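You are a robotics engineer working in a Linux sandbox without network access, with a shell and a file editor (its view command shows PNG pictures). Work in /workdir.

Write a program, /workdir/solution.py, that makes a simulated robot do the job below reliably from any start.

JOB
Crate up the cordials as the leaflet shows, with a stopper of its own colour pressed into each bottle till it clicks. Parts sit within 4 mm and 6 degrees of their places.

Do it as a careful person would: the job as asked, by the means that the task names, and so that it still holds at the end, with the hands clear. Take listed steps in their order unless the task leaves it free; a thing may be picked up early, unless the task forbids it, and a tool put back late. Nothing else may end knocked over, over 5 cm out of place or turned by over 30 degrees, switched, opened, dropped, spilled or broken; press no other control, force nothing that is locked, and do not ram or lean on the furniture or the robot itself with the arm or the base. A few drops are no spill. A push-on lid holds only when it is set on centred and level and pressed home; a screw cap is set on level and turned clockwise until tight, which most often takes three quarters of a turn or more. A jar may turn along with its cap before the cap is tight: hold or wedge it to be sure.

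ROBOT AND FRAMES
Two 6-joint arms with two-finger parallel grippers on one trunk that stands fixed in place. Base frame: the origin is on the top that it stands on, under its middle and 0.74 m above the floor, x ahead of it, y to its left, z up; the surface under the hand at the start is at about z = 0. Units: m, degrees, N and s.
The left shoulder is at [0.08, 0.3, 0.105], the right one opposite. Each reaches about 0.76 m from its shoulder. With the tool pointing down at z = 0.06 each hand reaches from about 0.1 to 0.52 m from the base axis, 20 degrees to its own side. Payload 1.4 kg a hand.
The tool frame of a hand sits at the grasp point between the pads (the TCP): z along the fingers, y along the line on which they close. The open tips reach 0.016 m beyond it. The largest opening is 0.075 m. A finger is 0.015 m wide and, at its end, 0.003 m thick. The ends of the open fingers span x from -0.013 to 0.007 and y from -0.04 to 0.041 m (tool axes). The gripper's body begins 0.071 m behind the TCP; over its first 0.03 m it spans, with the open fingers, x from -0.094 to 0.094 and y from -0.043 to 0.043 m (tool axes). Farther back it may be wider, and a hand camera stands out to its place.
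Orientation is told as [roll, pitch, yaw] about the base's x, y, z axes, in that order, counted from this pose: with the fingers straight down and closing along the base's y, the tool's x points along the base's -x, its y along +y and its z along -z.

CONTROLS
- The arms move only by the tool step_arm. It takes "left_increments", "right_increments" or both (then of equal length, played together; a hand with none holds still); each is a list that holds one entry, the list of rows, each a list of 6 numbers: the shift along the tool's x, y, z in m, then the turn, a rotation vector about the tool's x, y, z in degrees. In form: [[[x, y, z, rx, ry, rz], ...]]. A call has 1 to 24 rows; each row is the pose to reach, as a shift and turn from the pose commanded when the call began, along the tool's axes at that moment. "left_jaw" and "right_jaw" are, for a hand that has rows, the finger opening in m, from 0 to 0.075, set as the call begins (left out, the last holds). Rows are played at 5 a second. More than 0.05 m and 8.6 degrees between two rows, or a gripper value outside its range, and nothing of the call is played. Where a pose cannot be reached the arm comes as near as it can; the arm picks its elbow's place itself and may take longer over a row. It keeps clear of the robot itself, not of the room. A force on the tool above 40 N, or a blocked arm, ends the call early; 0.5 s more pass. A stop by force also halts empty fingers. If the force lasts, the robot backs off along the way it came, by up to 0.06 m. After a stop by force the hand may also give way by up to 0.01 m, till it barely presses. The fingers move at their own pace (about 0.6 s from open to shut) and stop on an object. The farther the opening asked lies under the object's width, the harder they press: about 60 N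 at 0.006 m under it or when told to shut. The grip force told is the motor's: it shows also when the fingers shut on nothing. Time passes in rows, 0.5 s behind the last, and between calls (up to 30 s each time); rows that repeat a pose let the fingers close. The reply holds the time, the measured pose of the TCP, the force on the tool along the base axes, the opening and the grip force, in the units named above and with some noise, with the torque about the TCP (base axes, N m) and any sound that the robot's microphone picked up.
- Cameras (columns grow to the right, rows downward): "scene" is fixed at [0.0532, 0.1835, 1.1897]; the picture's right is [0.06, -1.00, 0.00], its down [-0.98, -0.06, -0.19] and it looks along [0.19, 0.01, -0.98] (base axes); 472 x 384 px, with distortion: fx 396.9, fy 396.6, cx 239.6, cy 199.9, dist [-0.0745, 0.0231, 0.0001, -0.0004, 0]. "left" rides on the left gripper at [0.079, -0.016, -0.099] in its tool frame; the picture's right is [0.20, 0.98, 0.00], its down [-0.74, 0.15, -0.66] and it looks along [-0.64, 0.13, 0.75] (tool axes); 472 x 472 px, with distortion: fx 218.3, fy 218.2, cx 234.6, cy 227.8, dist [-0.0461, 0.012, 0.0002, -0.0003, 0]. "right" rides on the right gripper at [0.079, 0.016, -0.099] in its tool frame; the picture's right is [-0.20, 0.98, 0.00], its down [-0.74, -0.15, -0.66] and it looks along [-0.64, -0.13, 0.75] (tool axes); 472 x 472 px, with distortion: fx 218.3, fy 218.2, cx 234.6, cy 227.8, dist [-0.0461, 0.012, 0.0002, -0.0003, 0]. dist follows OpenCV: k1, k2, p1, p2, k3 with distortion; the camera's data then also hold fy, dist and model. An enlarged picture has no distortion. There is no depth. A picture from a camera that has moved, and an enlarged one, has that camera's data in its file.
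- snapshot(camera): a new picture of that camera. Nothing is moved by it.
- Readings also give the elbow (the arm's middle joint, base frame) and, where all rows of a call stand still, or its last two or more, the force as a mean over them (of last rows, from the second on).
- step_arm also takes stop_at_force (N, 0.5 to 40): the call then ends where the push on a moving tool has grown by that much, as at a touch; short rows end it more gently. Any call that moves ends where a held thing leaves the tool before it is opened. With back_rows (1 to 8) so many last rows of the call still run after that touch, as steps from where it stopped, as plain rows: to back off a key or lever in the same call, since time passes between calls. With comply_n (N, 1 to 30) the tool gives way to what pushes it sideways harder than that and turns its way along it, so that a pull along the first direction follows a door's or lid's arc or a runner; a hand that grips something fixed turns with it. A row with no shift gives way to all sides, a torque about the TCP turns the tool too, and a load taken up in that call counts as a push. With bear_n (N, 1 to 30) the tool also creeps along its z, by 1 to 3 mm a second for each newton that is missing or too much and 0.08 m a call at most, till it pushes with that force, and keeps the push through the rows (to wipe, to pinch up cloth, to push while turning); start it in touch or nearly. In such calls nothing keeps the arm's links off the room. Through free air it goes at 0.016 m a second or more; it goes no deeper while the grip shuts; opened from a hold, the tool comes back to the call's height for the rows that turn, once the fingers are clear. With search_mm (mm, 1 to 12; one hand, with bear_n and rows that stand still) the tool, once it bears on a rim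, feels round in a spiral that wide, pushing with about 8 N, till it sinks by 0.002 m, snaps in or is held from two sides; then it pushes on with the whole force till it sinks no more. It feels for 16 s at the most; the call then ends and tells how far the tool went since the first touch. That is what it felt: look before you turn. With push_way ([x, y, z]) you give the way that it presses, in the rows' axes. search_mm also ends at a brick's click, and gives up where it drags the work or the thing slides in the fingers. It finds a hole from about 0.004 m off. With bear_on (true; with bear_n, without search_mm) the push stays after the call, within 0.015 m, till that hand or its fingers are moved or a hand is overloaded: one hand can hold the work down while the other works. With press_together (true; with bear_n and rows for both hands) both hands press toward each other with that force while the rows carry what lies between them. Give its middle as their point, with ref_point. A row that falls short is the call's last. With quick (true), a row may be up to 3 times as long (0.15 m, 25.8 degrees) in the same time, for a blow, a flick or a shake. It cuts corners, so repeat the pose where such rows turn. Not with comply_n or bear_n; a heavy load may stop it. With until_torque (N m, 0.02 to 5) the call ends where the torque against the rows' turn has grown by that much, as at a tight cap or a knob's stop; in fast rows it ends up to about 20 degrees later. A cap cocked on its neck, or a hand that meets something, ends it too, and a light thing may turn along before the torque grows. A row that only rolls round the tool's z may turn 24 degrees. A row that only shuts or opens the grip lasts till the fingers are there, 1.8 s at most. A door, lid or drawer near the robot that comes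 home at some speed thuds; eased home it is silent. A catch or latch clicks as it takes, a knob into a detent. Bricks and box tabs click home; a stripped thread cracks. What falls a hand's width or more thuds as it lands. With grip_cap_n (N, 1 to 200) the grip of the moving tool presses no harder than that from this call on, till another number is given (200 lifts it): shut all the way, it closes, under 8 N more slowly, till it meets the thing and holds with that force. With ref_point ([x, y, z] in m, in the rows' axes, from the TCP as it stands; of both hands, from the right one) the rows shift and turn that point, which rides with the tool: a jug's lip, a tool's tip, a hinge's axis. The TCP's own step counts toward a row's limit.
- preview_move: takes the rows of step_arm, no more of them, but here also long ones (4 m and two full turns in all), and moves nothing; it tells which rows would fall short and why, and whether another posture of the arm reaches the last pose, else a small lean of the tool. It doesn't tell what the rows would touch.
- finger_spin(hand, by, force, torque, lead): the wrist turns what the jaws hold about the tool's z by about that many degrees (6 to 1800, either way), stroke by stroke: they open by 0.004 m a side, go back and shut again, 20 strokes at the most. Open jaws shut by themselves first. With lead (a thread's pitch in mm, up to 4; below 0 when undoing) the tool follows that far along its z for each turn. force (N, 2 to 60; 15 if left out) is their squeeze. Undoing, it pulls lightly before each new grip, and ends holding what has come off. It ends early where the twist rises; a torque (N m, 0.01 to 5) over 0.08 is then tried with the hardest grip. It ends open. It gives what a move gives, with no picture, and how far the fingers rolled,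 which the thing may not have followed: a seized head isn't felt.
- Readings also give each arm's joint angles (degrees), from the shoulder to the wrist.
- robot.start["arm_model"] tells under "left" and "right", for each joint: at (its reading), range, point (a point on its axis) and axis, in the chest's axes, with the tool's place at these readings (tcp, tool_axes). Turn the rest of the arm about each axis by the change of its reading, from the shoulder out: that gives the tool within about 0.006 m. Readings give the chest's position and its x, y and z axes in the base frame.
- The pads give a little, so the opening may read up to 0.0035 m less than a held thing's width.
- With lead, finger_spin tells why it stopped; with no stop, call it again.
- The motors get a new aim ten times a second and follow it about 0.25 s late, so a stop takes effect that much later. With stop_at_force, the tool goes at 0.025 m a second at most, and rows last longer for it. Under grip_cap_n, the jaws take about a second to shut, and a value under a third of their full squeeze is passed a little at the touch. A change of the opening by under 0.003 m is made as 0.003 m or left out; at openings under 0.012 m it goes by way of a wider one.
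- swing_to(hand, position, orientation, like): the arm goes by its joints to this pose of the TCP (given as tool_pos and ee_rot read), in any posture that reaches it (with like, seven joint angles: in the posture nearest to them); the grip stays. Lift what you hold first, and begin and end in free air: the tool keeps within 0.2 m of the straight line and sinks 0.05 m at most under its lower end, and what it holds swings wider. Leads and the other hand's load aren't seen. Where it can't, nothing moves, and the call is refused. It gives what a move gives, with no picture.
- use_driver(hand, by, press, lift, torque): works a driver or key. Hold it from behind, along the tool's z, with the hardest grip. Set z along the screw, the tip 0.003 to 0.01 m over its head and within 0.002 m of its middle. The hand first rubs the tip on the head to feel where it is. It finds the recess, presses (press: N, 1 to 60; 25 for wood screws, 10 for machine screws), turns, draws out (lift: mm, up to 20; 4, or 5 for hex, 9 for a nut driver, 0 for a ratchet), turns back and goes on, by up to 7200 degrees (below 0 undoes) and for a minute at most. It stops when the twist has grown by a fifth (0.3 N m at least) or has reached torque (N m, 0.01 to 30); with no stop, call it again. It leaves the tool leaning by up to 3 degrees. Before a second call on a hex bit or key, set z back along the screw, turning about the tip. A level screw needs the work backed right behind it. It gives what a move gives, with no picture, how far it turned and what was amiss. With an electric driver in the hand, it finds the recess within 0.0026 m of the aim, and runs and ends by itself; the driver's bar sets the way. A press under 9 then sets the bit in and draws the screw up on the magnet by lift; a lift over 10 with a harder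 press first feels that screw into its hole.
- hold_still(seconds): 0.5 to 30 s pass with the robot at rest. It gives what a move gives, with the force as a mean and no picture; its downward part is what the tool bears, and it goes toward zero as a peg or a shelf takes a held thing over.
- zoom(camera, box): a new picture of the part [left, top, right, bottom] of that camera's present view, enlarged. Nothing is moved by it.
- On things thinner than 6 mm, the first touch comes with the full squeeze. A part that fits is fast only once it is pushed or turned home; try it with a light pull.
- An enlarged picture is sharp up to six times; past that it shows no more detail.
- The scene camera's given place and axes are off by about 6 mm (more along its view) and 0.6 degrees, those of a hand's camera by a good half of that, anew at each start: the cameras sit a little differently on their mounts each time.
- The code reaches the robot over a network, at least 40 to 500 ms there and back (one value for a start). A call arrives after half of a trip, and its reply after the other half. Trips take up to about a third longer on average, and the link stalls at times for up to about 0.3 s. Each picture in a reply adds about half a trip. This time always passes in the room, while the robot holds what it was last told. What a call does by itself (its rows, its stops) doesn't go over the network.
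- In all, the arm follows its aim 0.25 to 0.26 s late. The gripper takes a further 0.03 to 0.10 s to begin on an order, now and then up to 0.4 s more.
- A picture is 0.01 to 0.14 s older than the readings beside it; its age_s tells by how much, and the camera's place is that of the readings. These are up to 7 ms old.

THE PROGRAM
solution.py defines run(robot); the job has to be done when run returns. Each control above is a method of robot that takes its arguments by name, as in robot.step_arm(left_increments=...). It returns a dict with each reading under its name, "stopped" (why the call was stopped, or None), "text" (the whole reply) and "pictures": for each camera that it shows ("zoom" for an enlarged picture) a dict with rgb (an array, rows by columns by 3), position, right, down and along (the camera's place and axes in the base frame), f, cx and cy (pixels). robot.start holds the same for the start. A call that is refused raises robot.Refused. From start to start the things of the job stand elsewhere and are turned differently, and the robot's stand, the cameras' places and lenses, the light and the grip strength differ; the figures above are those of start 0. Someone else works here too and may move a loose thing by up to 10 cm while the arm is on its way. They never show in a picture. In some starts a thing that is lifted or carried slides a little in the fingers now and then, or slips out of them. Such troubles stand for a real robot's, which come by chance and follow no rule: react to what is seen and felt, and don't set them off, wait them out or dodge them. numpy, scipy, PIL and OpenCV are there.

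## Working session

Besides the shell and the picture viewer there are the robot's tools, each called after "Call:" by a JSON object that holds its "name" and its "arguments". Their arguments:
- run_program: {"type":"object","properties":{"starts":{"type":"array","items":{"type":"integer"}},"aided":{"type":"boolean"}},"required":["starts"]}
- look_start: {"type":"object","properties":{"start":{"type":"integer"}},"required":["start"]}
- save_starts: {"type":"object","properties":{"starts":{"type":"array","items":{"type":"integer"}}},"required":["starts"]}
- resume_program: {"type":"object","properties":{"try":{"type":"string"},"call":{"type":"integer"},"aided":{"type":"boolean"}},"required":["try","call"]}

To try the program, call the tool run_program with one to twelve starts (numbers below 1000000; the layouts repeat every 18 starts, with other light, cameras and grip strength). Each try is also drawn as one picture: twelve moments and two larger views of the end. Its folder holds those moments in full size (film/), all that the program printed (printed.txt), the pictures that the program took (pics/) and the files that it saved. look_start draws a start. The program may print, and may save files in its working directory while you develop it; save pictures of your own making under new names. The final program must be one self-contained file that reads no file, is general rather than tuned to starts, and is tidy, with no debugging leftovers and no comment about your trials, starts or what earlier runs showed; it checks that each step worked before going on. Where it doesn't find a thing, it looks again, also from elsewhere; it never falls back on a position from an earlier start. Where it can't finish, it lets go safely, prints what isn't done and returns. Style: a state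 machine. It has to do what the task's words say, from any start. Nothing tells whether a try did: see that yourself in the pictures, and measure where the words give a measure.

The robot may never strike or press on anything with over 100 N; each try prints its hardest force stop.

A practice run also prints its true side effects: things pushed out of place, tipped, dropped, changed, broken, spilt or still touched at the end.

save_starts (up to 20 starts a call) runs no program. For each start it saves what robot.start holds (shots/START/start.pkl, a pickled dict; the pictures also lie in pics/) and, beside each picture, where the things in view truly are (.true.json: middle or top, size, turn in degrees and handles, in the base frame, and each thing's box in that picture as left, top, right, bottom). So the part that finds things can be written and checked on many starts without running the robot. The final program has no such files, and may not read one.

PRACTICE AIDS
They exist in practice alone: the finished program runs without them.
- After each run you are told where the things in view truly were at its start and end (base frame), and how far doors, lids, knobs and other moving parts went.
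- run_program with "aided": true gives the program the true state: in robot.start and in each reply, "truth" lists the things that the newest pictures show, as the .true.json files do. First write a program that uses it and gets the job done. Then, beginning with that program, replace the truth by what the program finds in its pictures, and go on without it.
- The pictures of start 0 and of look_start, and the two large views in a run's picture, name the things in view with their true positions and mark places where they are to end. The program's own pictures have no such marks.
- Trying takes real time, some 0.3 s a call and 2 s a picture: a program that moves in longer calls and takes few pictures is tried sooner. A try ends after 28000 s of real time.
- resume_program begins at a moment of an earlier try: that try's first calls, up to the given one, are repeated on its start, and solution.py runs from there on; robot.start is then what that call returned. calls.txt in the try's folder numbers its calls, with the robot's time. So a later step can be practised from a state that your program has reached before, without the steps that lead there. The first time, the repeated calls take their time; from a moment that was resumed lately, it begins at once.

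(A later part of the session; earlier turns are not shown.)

```bash
cd /workdir; cat src/shapes.py src/belief.py
```

```text
from kin import *

# ---------------------------------------------------------------- shapes
# An edge is an array of samples. Each holds a point, the tangent, a direction across the edge, and the way
# that the colour (log RGB) changes in that direction; a change of zero stands for any.

ANY = np.zeros(3)
LIGHTER, WHITER = unit([1, 1, 1.2]), unit([0.3, 0.5, 1])
HUES = {"plum": unit([0.1, -1, 0.6]), "apple": unit([0.2, 0.55, -1]), "rhubarb": unit([0.7, -1, 0.3])}


class Solid:
    """The convex hull of some corners."""

    def __init__(self, corners):
        planes = np.unique(ConvexHull(corners).equations.round(6), axis=0)
        self.corners, self.normals, self.offsets = np.array(corners), planes[:, :3], planes[:, 3]

    def distance(self, X):
        return (self.normals @ X.T + self.offsets[:, None]).max(0)

    def hides(self, eye, X, margin):
        a = (self.normals @ eye + self.offsets - margin)[:, None]
        b = self.normals @ X.T + (self.offsets - margin)[:, None]
        t = a / np.where(np.abs(a - b) < 1e-12, 1e-12, a - b)
        return np.where(a > 0, np.where(b > 0, 2, t), 0).max(0) < np.where((a <= 0) & (b > 0), t, 1).min(0)


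def corners(xs, ys, zs):
    return np.array([(x, y, z) for x in xs for y in ys for z in zs], float)


def box(xs, ys, zs):
    return Solid(corners(xs, ys, zs))


def circle(radius, z, angles):
    return np.c_[radius * np.cos(angles), radius * np.sin(angles), np.full(len(angles), z)]


def steps(a, b, step):
    """Points from a to b, both included, no farther apart than the step."""
    a, b = np.asarray(a, float), np.asarray(b, float)
    return np.linspace(a, b, int(np.ceil(np.linalg.norm(b - a) / step - 1e-9)) + 1)


def line_edge(a, b, step, across=ANY, change=ANY):
    a, b = np.asarray(a, float), np.asarray(b, float)
    n = int(np.clip(round(norm(b - a) / step), 1, 60))
    edge = np.empty((n, 12))
    edge[:, :3] = a + ((np.arange(n) + 0.5) / n)[:, None] * (b - a)
    edge[:, 3:] = np.concatenate([unit(b - a), across, change])
    return edge


def ring_edge(radius, z, angles, across, change):
    out = circle(1, 0, angles)
    return np.c_[circle(radius, z, angles), circle(1, 0, angles + np.pi / 2),
                 out * across[0] + UP * across[1], np.tile(change, (len(angles), 1))]


def frame_edges(x, y, z, step, inward):
    """A level rectangle that is lighter on its inner side (1), its outer side (-1) or either (0)."""
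    P = np.array([(-x, -y, z), (x, -y, z), (x, y, z), (-x, y, z)])
    return [line_edge(a, b, step, inward * np.cross(UP, unit(b - a)), LIGHTER * abs(inward))
            for a, b in zip(P, np.roll(P, -1, 0))]


def upright_edges(x, y, bottom, top, eye, step):
    """Those upright corners of a box that are on its outline."""
    return [line_edge((i * x, j * y, bottom), (i * x, j * y, top), step)
            for i in (-1, 1) for j in (-1, 1) if (eye[0] * i > x) != (eye[1] * j > y)]


class Shape:
    """Solids for occlusion and collision, and the edges seen from an eye. The origin is under the middle."""
    solids, rests, height, radius = (), (), 0.0, 0.0

    def marks(self, step):
        """The level edges that it can be found by, wherever it is seen from."""
        return []

    def edges(self, eye, step):
        return self.marks(step)

    def distance(self, X):
        return np.min([solid.distance(X) for solid in self.solids], 0)

    def hides(self, eye, X, margin):
        return np.any([solid.hides(eye, X, margin) for solid in self.solids], 0)


class Crate(Shape):
    outer, inner, height, floor, radius = (0.0965, 0.065), (0.0865, 0.057), 0.074, 0.01, 0.123
    pitch, row, mass = 0.059, 0.0295, 0.3

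    def __init__(self):
        (L, W), (l, w), top = self.outer, self.inner, (0, self.height)
        self.solids = [box((-L, L), (s * w, s * W), top) for s in (-1, 1)]
        self.solids += [box((s * l, s * L), (-W, W), top) for s in (-1, 1)]
        self.balls = np.array([(x, y, z, 0.005) for x in steps(0.005 - L, L - 0.005, 0.02) for y in steps(0.005 - W, W - 0.005, 0.02)
                               for z in (0.005, 0.036, 0.069) if abs(x) > l or abs(y) > w])

    def marks(self, step):
        return frame_edges(*self.outer, self.height, step, 1) + frame_edges(*self.inner, self.height, step, -1)

    def edges(self, eye, step):
        return self.marks(step) + upright_edges(*self.outer, 0.005, self.height, eye, step)


class Rack(Shape):
    half, floor, height, radius, pitch = (0.095, 0.066), 0.012, 0.026, 0.117, 0.05

    def __init__(self):
        L, W = self.half
        self.solids = [box((-L, L), (-W, W), (0, self.floor))]
        self.solids += [box((-L, L), k * self.pitch + s * np.array([0.0028, 0.0088]), (self.floor, self.height))
                        for k in (-1, 0, 1) for s in (-1, 1)]

    def marks(self, step):
        return frame_edges(*self.half, self.floor, step, 0)


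class Divider(Shape):
    height, half_thickness, half_slot, slot_end, mass = 0.086, 0.002, 0.0026, 0.0415, 0.04

    def __init__(self, length, slots, slots_up):
        self.half, self.radius = length / 2, np.hypot(length, self.height) / 2
        h, H, s, end = self.half, self.height, self.half_slot, self.slot_end
        self.solids = [box((-h, h), (-self.half_thickness, self.half_thickness), (0, H))]
        slotted = [(h, H)]
        for x in sorted(slots, reverse=True):
            slotted += [(x + s + 0.003, H), (x + s, H - 0.004), (x + s, end),
                        (x - s, end), (x - s, H - 0.004), (x - s - 0.003, H)]
        outline = np.array(slotted + [(-h, H), (-h, 0), (h, 0)])
        self.outline = outline if slots_up else (outline * [1, -1] + [0, H])[::-1]
        self.balls = np.array([(x, 0, z, 0.002) for x in steps(0.002 - h, h - 0.002, 0.014)
                               for z in steps(0.002, H - 0.002, 0.017)])

    def marks(self, step):
        return frame_edges(self.half, self.half_thickness, self.height, step, 1)

    def edges(self, eye, step):
        t, found = self.half_thickness, []
        for a, b in zip(self.outline, np.roll(self.outline, -1, 0)):
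            if norm(b - a) < 0.01:
                continue
            out = unit([b[1] - a[1], 0, a[0] - b[0]])
            rim_seen = out @ (eye - [a[0], 0, a[1]]) > 0
            for side in (-1, 1):
                face_seen = eye[1] * side > t
                if rim_seen or face_seen:
                    change = LIGHTER if face_seen and rim_seen and out[2] > 0.9 else ANY
                    across = out - [0, side, 0] if change is LIGHTER else ANY
                    found.append(line_edge((a[0], side * t, a[1]), (b[0], side * t, b[1]), step, across, change))
        return found


class Block(Shape):
    half, height, radius, pitch, hole = (0.145, 0.02), 0.018, 0.147, 0.048, 0.0098

    def __init__(self):
        L, W = self.half
        self.solids = [box((-L, L), (-W, W), (0, self.height))]

    def marks(self, step):
        hole = ring_edge(self.hole, self.height, np.arange(8) * np.pi / 4, (1, 0), LIGHTER)
        holes = [hole + np.eye(12)[0] * self.pitch * k for k in np.arange(6) - 2.5]
        return frame_edges(*self.half, self.height, step, 1) + holes


class Leaflet(Shape):
    """A board that faces along -x and leans back on a prop."""
    half, height, radius, front, ridge, back = 0.2103, 0.2663, 0.27, -0.0972, 0.0507, 0.0965

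    def __init__(self):
        self.solids = [Solid([(x, y, z) for x, z in ((self.front, 0), (self.ridge, self.height), (self.back, 0))
                              for y in (-self.half, self.half)])]

    def marks(self, step):
        """Its front edge, and spots of paper on its face: these have no tangent."""
        spots = [(self.front + (self.ridge - self.front) * z / self.height, y, z, *np.zeros(9))
                 for z in (0.01, 0.12, 0.24) for y in steps(0.015 - self.half, self.half - 0.015, 0.04)]
        return [self.edges(None, step)[0], np.array(spots)]

    def edges(self, eye, step):
        P = np.array([(self.front, -self.half, 0.0007), (self.front, self.half, 0.0007),
                      (self.ridge, self.half, self.height), (self.ridge, -self.half, self.height)])
        return [line_edge(a, b, step, P.mean(0) - (a + b) / 2, WHITER) for a, b in zip(P, np.roll(P, -1, 0))]


class Turned(Shape):
    """A body of revolution. The profile runs from the bottom up: radius, height, and the paint of the face above."""

    def __init__(self, profile, hulls, hue):
        self.profile, self.paints = np.array([p[:2] for p in profile]), [p[2] for p in profile]
        self.hue, self.height = hue, self.profile[:, 1].max()
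        self.radius = np.hypot(self.height / 2, self.profile[:, 0].max())
        around = np.arange(14) * np.pi / 7
        self.solids = [Solid(np.concatenate([circle(r, z, around) for r, z in hull])) for hull in hulls]
        rise = np.diff(self.profile, axis=0)
        self.normals = unit(np.c_[rise[:, 1], -rise[:, 0]])
        self.patches = np.concatenate([self.band_patches(k) for k, paint in enumerate(self.paints)
                                       if paint in ("colour", "white")])

    def band_patches(self, k):
        """Samples of a painted face: point, normal times area, and 1 where it is white."""
        angles = (np.arange(10) + k / 2) * np.pi / 5
        (r, z), (nr, nz) = self.profile[k:k + 2].mean(0), self.normals[k]
        area = norm(self.profile[k + 1] - self.profile[k]) * r * np.pi / 5
        return np.c_[circle(r, z, angles), circle(nr, nz, angles) * area, np.full(10, self.paints[k] == "white")]

    def contrast(self, paint, beside=None):
        """How the colour changes on to a paint from the one beside it, or from the background."""
        if paint in ("glass", "bore", "plug"):
            return -self.hue if beside == "colour" else ANY
        if paint == "white":
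            return unit(0.5 * WHITER - self.hue) if beside == "colour" else WHITER
        if paint == "colour":
            return self.hue if beside in (None, paint) else -self.contrast(beside, paint)
        return None

    def edges(self, eye, step):
        bearing, away, found = np.arctan2(eye[1], eye[0]), max(np.hypot(eye[0], eye[1]), 1e-6), []
        for k, (nr, nz) in enumerate(self.normals):
            (r0, z0), (r1, z1) = self.profile[k:k + 2]
            change = self.contrast(self.paints[k])
            cosine = (nr * r0 - nz * (eye[2] - z0)) / (nr * away + 1e-12)
            if change is not None and abs(cosine) < 0.97 and z1 - z0 > 0.004:
                for a in bearing + np.arccos(cosine) * np.array([-1, 1]):
                    c, s = np.cos(a), np.sin(a)
                    found.append(line_edge((r0 * c, r0 * s, z0), (r1 * c, r1 * s, z1), step,
                                           (-nr * c, -nr * s, -nz), change))
            if k:
                found += self.ring_edges(k, bearing, away, eye[2], step)
        return found

    def ring_edges(self, k, bearing, away, level, step):
        r, z = self.profile[k]
        n = int(np.clip(2 * np.pi * r / step, 10, 48))
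        angles = (np.arange(n) + 0.5) * 2 * np.pi / n
        facing = self.normals[k - 1:k + 1] @ np.array([away * np.cos(angles) - r, np.full(n, level - z)])
        below, above = facing / np.hypot(away, level - z)
        lower, upper = self.paints[k - 1:k + 1]
        inward = -self.normals[k - 1:k + 1].sum(0)
        rise = np.array([inward[1], -inward[0]])
        both = (below > 0.25) & (above > 0.25) & bool(lower and upper and lower != upper)
        cases = [((below > 0) & (above < 0), inward, self.contrast(lower)),
                 ((above > 0) & (below < 0), inward, self.contrast(upper)),
                 (both, rise, self.contrast(upper, lower) if both.any() else None)]
        return [ring_edge(r, z, bearing + angles[seen], across, change)
                for seen, across, change in cases if change is not None and seen.any()]


class Bottle(Turned):
    mass, body, neck, lip = 0.25, 0.026, 0.013, 0.0142
    rests = (np.eye(4), pose((0, 0, 0.026)) @ turn(1, np.pi / 2) @ pose((0, 0, -0.0825)))

    def __init__(self, flavour):
        profile = [(0, 0, None), (0.026, 0, None), (0.026, 0.025, "colour"), (0.0262, 0.053, "white"),
                   (0.0262, 0.086, "colour"), (0.0261, 0.097, "colour"), (0.0235, 0.111, "colour"),
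                   (0.0158, 0.127, None), (0.013, 0.136, "glass"), (0.013, 0.157, None), (0.0142, 0.158, "glass"),
                   (0.0142, 0.164, "glass"), (0.0132, 0.165, "glass"), (0.0095, 0.165, "bore"), (0.0095, 0.163, None)]
        hulls = [[(0.0262, 0), (0.0262, 0.097), (0.0235, 0.111), (0.012, 0.136)], [(0.014, 0.128), (0.014, 0.165)]]
        super().__init__(profile, hulls, HUES[flavour])
        self.balls = np.r_[[(0, 0, z, 0.027) for z in (0.026, 0.045, 0.064, 0.083, 0.102)],
                           [(0, 0, 0.125, 0.018), (0, 0, 0.15, 0.015)],
                           np.c_[circle(0.02, 0.006, np.arange(10) * np.pi / 5), np.full(10, 0.006)]]


class Stopper(Turned):
    mass, plug, head = 0.008, 0.015, 0.015
    rests = (np.eye(4), *(pose((0, 0, z)) @ turn(1, tilt * DEG) @ pose((0, 0, -0.0145))
                          for z, tilt in ((0.013, 64), (0.015, 90), (0.0145, 180))))

    def __init__(self, flavour):
        profile = [(0, 0, "plug"), (0.007, 0, "plug"), (0.0092, 0.0025, "plug"), (0.0092, 0.0146, "colour"),
                   (0.015, 0.0146, "colour"), (0.015, 0.027, "colour"), (0.013, 0.029, "colour"),
                   (0.007, 0.029, "colour"), (0, 0.029, None)]
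        hulls = [[(0.007, 0), (0.0092, 0.0025), (0.0092, 0.015)], [(0.015, 0.015), (0.015, 0.027), (0.013, 0.029)]]
        super().__init__(profile, hulls, HUES[flavour])
        self.balls = np.r_[[(0, 0, 0.009, 0.009)], np.c_[circle(0.008, 0.022, np.arange(6) * np.pi / 3), np.full(6, 0.007)]]
from shapes import *

# ---------------------------------------------------------------- what is believed
# One Kalman filter holds the errors of the arms and cameras and the poses of all things.


class Belief:
    SIZE = 210

    def __init__(self):
        self.covariance, self.estimates = np.zeros((self.SIZE, self.SIZE)), []

    def values(self):
        return [e.value for e in self.estimates]

    def shift(self, values, change):
        """Sets every estimate to its entry in values plus its part of the change."""
        for e, value in zip(self.estimates, values):
            e.value = value + change[e.rows] if value.ndim == 1 else value @ twist(change[e.rows])


class Estimate:
    """Six numbers of the filter: a vector, or a pose whose error is counted in its own frame."""

    def __init__(self, belief, value, sigmas):
        self.belief, self.rows = belief, slice(6 * len(belief.estimates), 6 * len(belief.estimates) + 6)
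        belief.estimates.append(self)
        self.reset(value, sigmas)

    def fade(self, kept):
        self.belief.covariance[self.rows] *= kept
        self.belief.covariance[:, self.rows] *= kept

    def loosen(self, sigmas, frame=np.eye(4)):
        A = adjoint(frame) * sigmas
        self.belief.covariance[self.rows, self.rows] += A @ A.T

    def reset(self, value, sigmas, frame=np.eye(4)):
        self.value = np.array(value, float)
        self.fade(0)
        self.loosen(sigmas, frame)

    def mounted(self, T=np.eye(4), jacobian=None):
        """This pose on top of another, and how it moves (in the base frame) with the filter's errors."""
        T = T @ self.value
        jacobian = np.zeros((6, Belief.SIZE)) if jacobian is None else jacobian.copy()
        jacobian[:, self.rows] += adjoint(T)
        return T, jacobian


class Thing:
    """A thing of the job. Its pose is counted from what bears it: the table (None), another thing or an arm."""

    def __init__(self, belief, kind, shape, flavour=None):
        self.kind, self.shape, self.flavour = kind, shape, flavour
        self.name = f"{flavour} {kind}" if flavour else kind
        self.place, self.bearer, self.found = Estimate(belief, np.eye(4), 0), None, False

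    @property
    def known(self):
        return self.found and (self.bearer is None or self.bearer.known)

    def rides_on(self, other):
        return self is other or isinstance(self.bearer, Thing) and self.bearer.rides_on(other)

    def frame(self):
        return self.place.mounted(*self.bearer.frame()) if self.bearer else self.place.mounted()

    @property
    def pose(self):
        return self.bearer.pose @ self.place.value if self.bearer else self.place.value

    @property
    def middle(self):
        return apply(self.pose, UP * self.shape.height / 2)

    def put(self, T, sigmas, bearer=None, about=None):
        """Takes a new pose; the sigmas are counted in the frame `about`, else level, where the thing rests."""
        about = pose(apply(T, UP * self.shape.height / 2 * (T[2, 2] < 0.9))) if about is None else about
        self.place.reset(inv(bearer.pose) @ T if bearer else T, sigmas, inv(T) @ about)
        self.bearer, self.found = bearer, True


class Arm:
    """Where an arm truly is, given what its motors read."""
    FLEX = np.radians([0, 0.03, 0.19, 0.25, 0.9, 0])
    PLAY = np.radians([0.13, 0.02, 0.01, 0.02, 0.05, 0.08])
    WOBBLE = spread(0.0004, 0.08 * DEG)
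    known = True

    def __init__(self, belief, hand, start):
        self.hand, self.nominal_foot = hand, flat_pose(0.06, 0.3 * SIDE[hand])
        tool = pose(start[hand + "_tool_pos"], from_rpy(start[hand + "_ee_rot"]))
        self.nominal_mount = inv(tool) @ camera_pose(start["pictures"][hand])
        self.foot = Estimate(belief, self.nominal_foot, np.array([0.006, 0.006, 0.003, 0.012, 0.012, 0.002]))
        self.zero = Estimate(belief, np.zeros(6), np.radians([1.5, 1.5, 2, 2.5, 3, 2.5]))
        self.flex = Estimate(belief, self.FLEX, self.FLEX * 0.5)
        self.play = Estimate(belief, self.PLAY, self.PLAY * 0.4)
        self.wobble = Estimate(belief, np.eye(4), self.WOBBLE)
        self.mount = Estimate(belief, self.nominal_mount, spread(0.0035, 0.35 * DEG))
        self.reading, self.trail = inverse(self.nominal_foot, tool), np.zeros(6)
        self.jaw, self.load, self.payload = start[hand + "_grip_width"], None, 0.0

    def take_reading(self, q):
        change = q - self.reading
        self.trail = np.clip(self.trail + change / self.PLAY, -1, 1)
        kept = np.exp(-np.abs(change).max() / 0.3)
        self.wobble.value = twist(untwist(self.wobble.value) * kept)
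        self.wobble.fade(kept)
        self.wobble.loosen(self.WOBBLE * np.sqrt(1 - kept ** 2))
        self.reading = q

    def payload_torques(self, frames):
        if self.load is None:
            return np.zeros(6)
        middle = apply(frames[6] @ self.load.place.value, UP * self.load.shape.height * 0.4)
        return joint_torques(frames, middle, -9.81 * self.load.shape.mass * UP)

    def torques(self, q):
        frames = link_frames(self.nominal_foot, q + self.zero.value)
        return weight_torques(frames) + self.payload_torques(frames)

    def bent(self, q):
        """The true joint angles at a reading."""
        return q + self.zero.value + self.flex.value * self.torques(q) - self.play.value * self.trail

    def unbent(self, joints):
        """The reading at which the true joint angles are these."""
        q = joints - self.zero.value
        return q + joints - self.bent(q)

    @property
    def joints(self):
        return self.bent(self.reading)

    @property
    def pose(self):
        return forward(self.foot.value, self.joints) @ self.wobble.value

    def frame(self):
        foot, jacobian = self.foot.mounted()
        frames = link_frames(foot, self.joints)
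        twists = joint_twists(frames)
        jacobian[:, self.zero.rows] = twists
        jacobian[:, self.flex.rows] = twists * self.torques(self.reading)
        jacobian[:, self.play.rows] = -twists * self.trail
        return self.wobble.mounted(frames[6], jacobian)

    def balls(self):
        frames = link_frames(self.foot.value, self.joints)
        frames[6] = frames[6] @ self.wobble.value
        return arm_balls(frames, hand_balls(self.hand, self.jaw))

    def camera(self):
        return self.mount.mounted(*self.frame())


def camera_pose(picture):
    return pose(picture["position"], orthonormal(np.array([picture[k] for k in ("right", "down", "along")]).T))
```

```bash
cd /workdir; cat src/vision.py src/space.py
```

```text
from belief import *

# ---------------------------------------------------------------- fitting the belief to a picture


class View:
    """A picture, with the function that gives its camera's pose."""

    def __init__(self, picture, camera):
        self.rgb, self.camera = picture["rgb"], camera
        self.focal = np.array([picture["f"], picture.get("fy", picture["f"])])
        self.centre = np.array([picture["cx"], picture["cy"]])
        self.bulge = picture["dist"][:2] if picture.get("dist") is not None else (0, 0)
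        self.size = np.array(self.rgb.shape[1::-1])
        self.log = np.log(self.rgb.astype(np.float32) + 20)

    def project(self, Y):
        """Pixels of points in the camera's frame."""
        xy = Y[..., :2] / np.maximum(Y[..., 2:], 1e-3)
        r2 = np.minimum((xy ** 2).sum(-1, keepdims=True), 3)
        return xy * (1 + self.bulge[0] * r2 + self.bulge[1] * r2 * r2) * self.focal + self.centre

    def pixels(self, X):
        return self.project(apply(inv(self.camera()[0]), X))

    def rays(self, uv):
        """Directions in the base frame through these pixels."""
        xy = bent = (uv - self.centre) / self.focal
        for _ in range(4):
            r2 = (xy ** 2).sum(-1, keepdims=True)
            xy = bent / (1 + self.bulge[0] * r2 + self.bulge[1] * r2 * r2)
        return np.c_[xy, np.ones(len(xy))] @ self.camera()[0][:3, :3].T

    def shows(self, uv, border=0):
        return ((uv >= border) & (uv <= self.size - 1 - border)).all(-1)


def behind_balls(eye, X, balls):
    """Which points are hidden from the eye by any of the balls (x, y, z, radius)."""
    centres, radii = balls[:, :3] - eye, balls[:, 3]
    apart = norm(centres) > radii + 0.005
    centres, radii = centres[apart], radii[apart]
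    depth = norm(X - eye)
    along = np.clip(unit(X - eye) @ centres.T, 0, depth[:, None])
    gaps = (centres ** 2).sum(1) - 2 * along * (unit(X - eye) @ centres.T) + along ** 2
    return (gaps < radii ** 2).any(1)


def hidden(eye, X, things, balls, owner=None):
    covered = behind_balls(eye, X, balls)
    rays = unit(X - eye)
    for thing in things:
        to_middle = thing.middle - eye
        near = ~covered & (to_middle @ to_middle - (rays @ to_middle) ** 2 < (thing.shape.radius + 0.005) ** 2)
        if near.any():
            back = inv(thing.pose)
            margin = -0.0007 if thing is owner else 0.001
            covered[near] = thing.shape.hides(apply(back, eye), apply(back, X[near]), margin)
    return covered


class Outline:
    """The samples of one thing's edges that a view should show."""
    SPACING = 8

    def __init__(self, view, thing, things, balls):
        self.view, self.thing = view, thing
        C, T = view.camera()[0], thing.pose
        self.scale = view.focal[0] / max(norm(thing.middle - C[:3, 3]), 0.05)
        edges = thing.shape.edges(apply(inv(T), C[:3, 3]), self.SPACING / self.scale)
        self.samples = np.concatenate(edges + [np.zeros((0, 12))])
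        self.edge = np.repeat(np.arange(len(edges)), [len(e) for e in edges])
        X = apply(T, self.samples[:, :3])
        Y = apply(inv(C), X)
        seen = (Y[:, 2] > 0.02) & view.shows(view.project(Y), 5)
        if seen.any():
            seen[seen] = ~hidden(C[:3, 3], X[seen], things, balls, thing)
        self.samples, self.edge = self.samples[seen], self.edge[seen]

    def linearise(self, C, camera_jacobian):
        """Finds pixels and normals, and how they shift with the thing's own small motion against the camera."""
        T, jacobian = self.thing.frame()
        self.from_errors = adjoint(inv(T)) @ (jacobian - camera_jacobian)
        M, X = inv(C) @ T, self.samples[:, :3]
        Y = apply(M, X)
        self.uv = self.view.project(Y)
        G = (self.view.project(Y[:, None] + 1e-5 * M[:3, :3].T) - self.uv[:, None]) / 1e-5
        tangent = unit(np.einsum("nji,nj->ni", G, self.samples[:, 3:6]))
        self.normal = np.c_[-tangent[:, 1], tangent[:, 0]]
        g = np.einsum("nji,ni->nj", G, self.normal)
        flip = np.where((g * self.samples[:, 6:9]).sum(1) < 0, -1, 1)[:, None]
        self.normal, g = self.normal * flip, g * flip
        self.slopes = np.c_[g, np.cross(X, g)]

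    def strengths(self, reach):
        """How well the picture shows each sample's edge at every half pixel along its normal."""
        offsets, beside = np.arange(-reach - 5, reach + 5.1, 0.5), np.array([-2.5, -0.8, 0.8, 2.5])
        tangent = self.normal[:, ::-1] * [1, -1]
        uv = self.uv[:, None, None] + offsets[:, None, None] * self.normal[:, None, None]
        uv = (uv + beside[:, None] * tangent[:, None, None]).astype(np.float32).reshape(len(self.uv), -1, 2)
        colour = cv2.remap(self.view.log, uv, None, cv2.INTER_LINEAR, borderMode=cv2.BORDER_REPLICATE)
        colour = colour.reshape(len(uv), len(offsets), len(beside), 3).mean(2)
        fine = 2 * ndimage.gaussian_filter1d(colour, 1.6, axis=1, order=1)
        sharp = fine - 2 * ndimage.gaussian_filter1d(colour.mean(2, keepdims=True), 6, axis=1, order=1)
        change = self.samples[:, None, 9:]
        signed = np.minimum((fine * change).sum(-1), (sharp * change).sum(-1))
        unsigned = 0.7 * norm(sharp) * ((fine * sharp).sum(-1) > 0)
        return np.where(change.any(-1), np.maximum(signed, 0), unsigned)[:, 10:-10]

    def match(self, window):
        """Finds the edge near each sample: its offset in pixels and how far it can be trusted."""
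        strength, window = self.strengths(5), window * (1 + 0.00025 * min(self.scale, 5000))
        offsets = np.arange(-4.5, 4.6, 0.5)
        before, at, after = strength[:, :-2], strength[:, 1:-1], strength[:, 2:]
        merit = np.sqrt(at) * np.exp(-0.5 * (offsets / window) ** 2) * ((at > before) & (at >= after))
        pick = np.arange(len(at)), merit.argmax(1)
        a, b, c = before[pick], at[pick] * (merit[pick] > 0), after[pick]
        self.offset = offsets[pick[1]] + np.clip(0.25 * (a - c) / np.minimum(a - 2 * b + c, -1e-9), -0.25, 0.25)
        self.trust = b * b / (b * b + 0.02 ** 2) / (1 + (self.offset / window) ** 2) ** 2

    def information(self):
        """Normal equations of the matches. The samples of one edge share a bias, so they count for less."""
        shared = 0.25 ** 2 + (0.00012 * self.scale) ** 2
        weight = self.trust / (0.35 ** 2 + shared * np.bincount(self.edge, self.trust)[self.edge])
        return self.slopes.T @ (self.slopes * weight[:, None]), self.slopes.T @ (weight * self.offset)

    @property
    def support(self):
        return self.trust.mean() if len(self.edge) else 0.0


def stacked(outlines, view):
    C, jacobian = view.camera()
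    for outline in outlines:
        outline.linearise(C, jacobian)
    return np.concatenate([outline.from_errors for outline in outlines])


def coarse_change(belief, view, outlines, rng):
    """Searches the likely errors for those that bring the most samples on to edges."""
    A = stacked(outlines, view)
    variances, axes = np.linalg.eigh(A @ belief.covariance @ A.T)
    sigmas = np.sqrt(np.maximum(variances, 1e-14))
    shifts = np.concatenate([o.slopes @ (axes * sigmas)[6 * k:6 * k + 6] for k, o in enumerate(outlines)])
    effects, ways = np.linalg.eigh(shifts.T @ shifts / len(shifts))
    ways = ways[:, effects > 0.4 ** 2][:, -9:]
    if not ways.size:
        return np.zeros(Belief.SIZE)
    shifts = shifts @ ways
    extent, count = np.sqrt((shifts ** 2).sum(1).mean()), ways.shape[1]
    reach = int(np.clip(3.5 * extent, 6, 70))
    strength = np.concatenate([o.strengths(reach) for o in outlines])
    strength = strength / (strength + 0.05)
    rows = np.arange(len(shifts)) * strength.shape[1]
    tries = np.r_[np.zeros((1, count)), rng.normal(size=(min(2500, int(300 * extent) + 200), count)) * 1.2]
    for blur in [b for b in (8, 5.6, 4, 2.8, 2, 1.4, 1, 0.7) if b < max(extent * 0.6, 1.1)]:
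        soft = ndimage.gaussian_filter1d(strength, 2 * blur, axis=1, mode="constant").ravel()
        places = np.clip(((tries @ shifts.T + reach) * 2 + 0.5).astype(int), 0, strength.shape[1] - 1)
        best = tries[np.argsort(0.001 * (tries ** 2).sum(1) - soft[places + rows].mean(1))[:40]]
        scatter = np.linalg.cholesky(np.linalg.inv(2 * np.eye(count) + 4 * shifts.T @ shifts / len(rows) / blur ** 2))
        tries = np.r_[best, best[(40 * rng.random(500) ** 2).astype(int)] + rng.normal(size=(500, count)) @ scatter.T]
    return belief.covariance @ A.T @ (axes / sigmas) @ ways @ best[0]


def fit_view(belief, view, wanted, things, balls, rng, search=True):
    """Corrects the belief so that the wanted things match the view. Returns their outlines, with their support."""
    def outlines_now():
        covering = balls()
        return [o for o in (Outline(view, t, things, covering) for t in wanted) if len(o.edge) >= 6]

    before, change = belief.values(), np.zeros(Belief.SIZE)
    outlines = outlines_now()
    if outlines and search:
        change = coarse_change(belief, view, outlines, rng)
        belief.shift(before, change)
        outlines = outlines_now()
    used, gain = outlines, None
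    for window in (2, 1.5, 1.2, 1) if outlines else ():
        stacked(outlines, view)
        for outline in outlines:
            outline.match(window)
        used = [o for o in outlines if o.support > (0.25 if window < 1.3 else 0.1)]
        if not used:
            break
        A = np.concatenate([o.from_errors for o in used])
        H, g = np.zeros((len(A), len(A))), np.zeros(len(A))
        for k, outline in enumerate(used):
            H[6 * k:6 * k + 6, 6 * k:6 * k + 6], g[6 * k:6 * k + 6] = outline.information()
        PA = belief.covariance @ A.T
        gain = np.linalg.solve((np.eye(len(A)) + H @ A @ PA).T, PA.T).T
        change = gain @ (g + H @ A @ change)
        belief.shift(before, change)
    if used:
        covariance = belief.covariance - gain @ H @ PA.T
        belief.covariance = (covariance + covariance.T) / 2
    else:
        belief.shift(before, np.zeros(Belief.SIZE))
    return outlines
from vision import *

# ---------------------------------------------------------------- free space and routes

LEVERS = np.array([0.55, 0.55, 0.45, 0.27, 0.22, 0.16])
LINK_COUNT = sum(len(balls) for balls in LINK_BALLS)
BASE_COUNT = len(LINK_BALLS[0]) + len(LINK_BALLS[1])


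def travel(change):
    """Roughly how far the hand goes for a change of the joint angles."""
    return norm(change * LEVERS)


def ball_gaps(a, b):
    """Least gap of each of the balls a to any of the balls b."""
    squares = (a[..., :3] ** 2).sum(-1)[..., None] + (b[..., :3] ** 2).sum(-1)[..., None, :]
    squares = squares - 2 * a[..., :3] @ np.swapaxes(b[..., :3], -1, -2)
    return (np.sqrt(np.maximum(squares, 0)) - b[..., None, :, 3]).min(-1) - a[..., 3]


class Space:
    """Where one arm can go among the things and the rest of the robot. Postures are true joint angles."""
    NEAR, LINK_SLACK, ROBOT_SLACK, WRIST_AHEAD = 0.03, 0.005, 0.01, 0.06

    def __init__(self, arm, things, robot_balls, far_x, floor=0.0):
        self.foot, self.robot_balls, self.far_x, self.floor = arm.foot.value, robot_balls, far_x, floor
        error = arm.joints - arm.reading
        self.low, self.high = LOWEST + error + 1.5 * DEG, HIGHEST + error - 1.5 * DEG
        self.obstacles = [(t.shape, t.pose) for t in things]

    def solve(self, T):
        q = inverse(self.foot, T)
        return np.where(((q >= self.low) & (q <= self.high)).all(-1)[..., None], q, np.nan)

    def slack(self, q):
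        """Angle left to the nearest joint limit."""
        return np.minimum(q - self.low, self.high - q).min(-1)

    def clearance(self, Q, on_tool, extra=()):
        """Least distance to anything for each posture, up to NEAR; extra holds more shapes with their poses."""
        if len(Q) > 400:
            return np.concatenate([self.clearance(Q[k:k + 400], on_tool, extra) for k in range(0, len(Q), 400)])
        frames = link_frames(self.foot, Q)
        balls = arm_balls(frames, on_tool)
        balls[:, :LINK_COUNT, 3] += self.LINK_SLACK
        wrist_ahead = ((frames[:, 4, :3, 3] - frames[:, 0, :3, 3]) * frames[:, 0, :3, 0]).sum(1)
        least = np.minimum(wrist_ahead - self.WRIST_AHEAD, self.NEAR)
        moving = balls[:, BASE_COUNT:]
        least = np.minimum(least, (moving[..., 2] - moving[..., 3]).min(1) - self.floor)
        least = np.minimum(least, self.far_x - (moving[..., 0] + moving[..., 3]).max(1))
        bulky = balls[:, np.r_[np.ones(LINK_COUNT, bool), (on_tool[:, 3] > 0.008) | (np.arange(len(on_tool)) % 4 == 0)]]
        least = np.minimum(least, ball_gaps(bulky[:, LINK_COUNT:], balls[:, :BASE_COUNT]).min(1))
        lowest, highest = bulky[..., :3].min((0, 1)) - 0.16, bulky[..., :3].max((0, 1)) + 0.16
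        near = ((self.robot_balls[:, :3] > lowest) & (self.robot_balls[:, :3] < highest)).all(1)
        if near.any():
            least = np.minimum(least, ball_gaps(bulky, self.robot_balls[near]).min(1) - self.ROBOT_SLACK)
        owner, flat = np.repeat(np.arange(len(Q)), balls.shape[1]), balls.reshape(-1, 4)
        low = flat[:, 2] - flat[:, 3] < Leaflet.height + self.NEAR
        owner, (x, y, z, radius) = owner[low], flat[low].T.copy()
        for shape, T in self.obstacles + list(extra):
            mx, my, mz = apply(T, UP * shape.height / 2)
            near = np.flatnonzero((x - mx) ** 2 + (y - my) ** 2 + (z - mz) ** 2 < (radius + shape.radius + self.NEAR) ** 2)
            if len(near):
                local = apply(inv(T), np.c_[x[near], y[near], z[near]])
                np.minimum.at(least, owner[near], shape.distance(local) - radius[near])
        return least


class Router:
    """Finds a route between two postures (RRT-connect). It may be as tight near its ends as the ends are."""

    def __init__(self, space, on_tool, rng, upright=None, margin=0.018):
        self.space, self.on_tool, self.rng, self.upright, self.margin = space, on_tool, rng, upright, margin

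    def free(self, Q):
        tool = forward(self.space.foot, Q)
        needed = np.full(len(Q), self.margin)
        for place, room in self.ends:
            needed = np.minimum(needed, room - 0.001 + 0.2 * np.maximum(norm(tool[:, :3, 3] - place) - 0.005, 0))
        free = self.space.clearance(Q, self.on_tool) >= needed
        return free if self.upright is None else free & (tool[:, 2, :3] @ self.upright > np.cos(20 * DEG))

    def advance(self, a, b):
        """The farthest free posture on the line from a to b, and whether that is b."""
        Q = np.linspace(a, b, int(travel(b - a) / 0.012) + 2)[1:]
        free = self.free(Q)
        if free.all():
            return b, True
        return (Q[free.argmin() - 2] if free.argmin() > 1 else None), False

    def waypoints(self, start, goal):
        """Free postures at random, with the tool turned much as it is at either end."""
        n, ends = 500, forward(self.space.foot, np.array([start, goal]))
        T = ends[self.rng.integers(2, size=n)]
        places = ends[0, :3, 3] + self.rng.random((n, 1)) * (ends[1, :3, 3] - ends[0, :3, 3])
        places = np.where(self.rng.random((n, 1)) < 0.5, places, T[:, :3, 3])
        places += self.rng.normal(size=(n, 3)) * self.rng.uniform(0.01, 0.14, (n, 1)) + UP * 0.04
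        T = pose(places) @ turn(2, self.rng.normal(size=n) * 0.5) @ pose(R=T[:, :3, :3])
        Q = self.space.solve(T @ turn(1, self.rng.normal(size=n) * (0.35 if self.upright is None else 0.12)))
        Q = Q[~np.isnan(Q[:, 0])]
        return Q[self.free(Q)] if len(Q) else Q

    def route(self, start, goal, effort=240):
        ends = np.array([start, goal])
        self.ends = list(zip(forward(self.space.foot, ends)[:, :3, 3], self.space.clearance(ends, self.on_tool)))
        if self.advance(start, goal)[1]:
            return ends
        trees, pool = ([[start]], [[goal]]), []
        for attempt in range(effort):
            pool = pool or list(self.waypoints(start, goal)[:60]) or [(start + goal) / 2]
            near = self.grow(trees[attempt % 2], pool.pop())
            far = self.grow(trees[1 - attempt % 2], near[-1]) if near else None
            if far and np.array_equal(far[-1], near[-1]):
                path = near + far[-2::-1]
                return self.shorten(path[::-1] if attempt % 2 else path)
        return None

    def grow(self, tree, target):
        """A tree is a list of branches, each from the root on. Returns the new branch toward the target."""
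        branch = tree[travel(np.array([b[-1] for b in tree]) - target).argmin()]
        reached = self.advance(branch[-1], target)[0]
        if reached is None:
            return None
        tree.append(branch + [reached])
        return tree[-1]

    def shorten(self, path):
        for _ in range(25):
            if len(path) < 3:
                break
            i, j = np.sort(self.rng.choice(len(path) - 1, 2, replace=False))
            a, b = (path[k] + max(0, min(1, self.rng.uniform(-0.3, 1.3))) * (path[k + 1] - path[k]) for k in (i, j))
            if self.advance(a, b)[1]:
                path = path[:i + 1] + [a, b] + path[j + 1:]
                path = [q for k, q in enumerate(path) if k == 0 or travel(q - path[k - 1]) > 1e-9]
```

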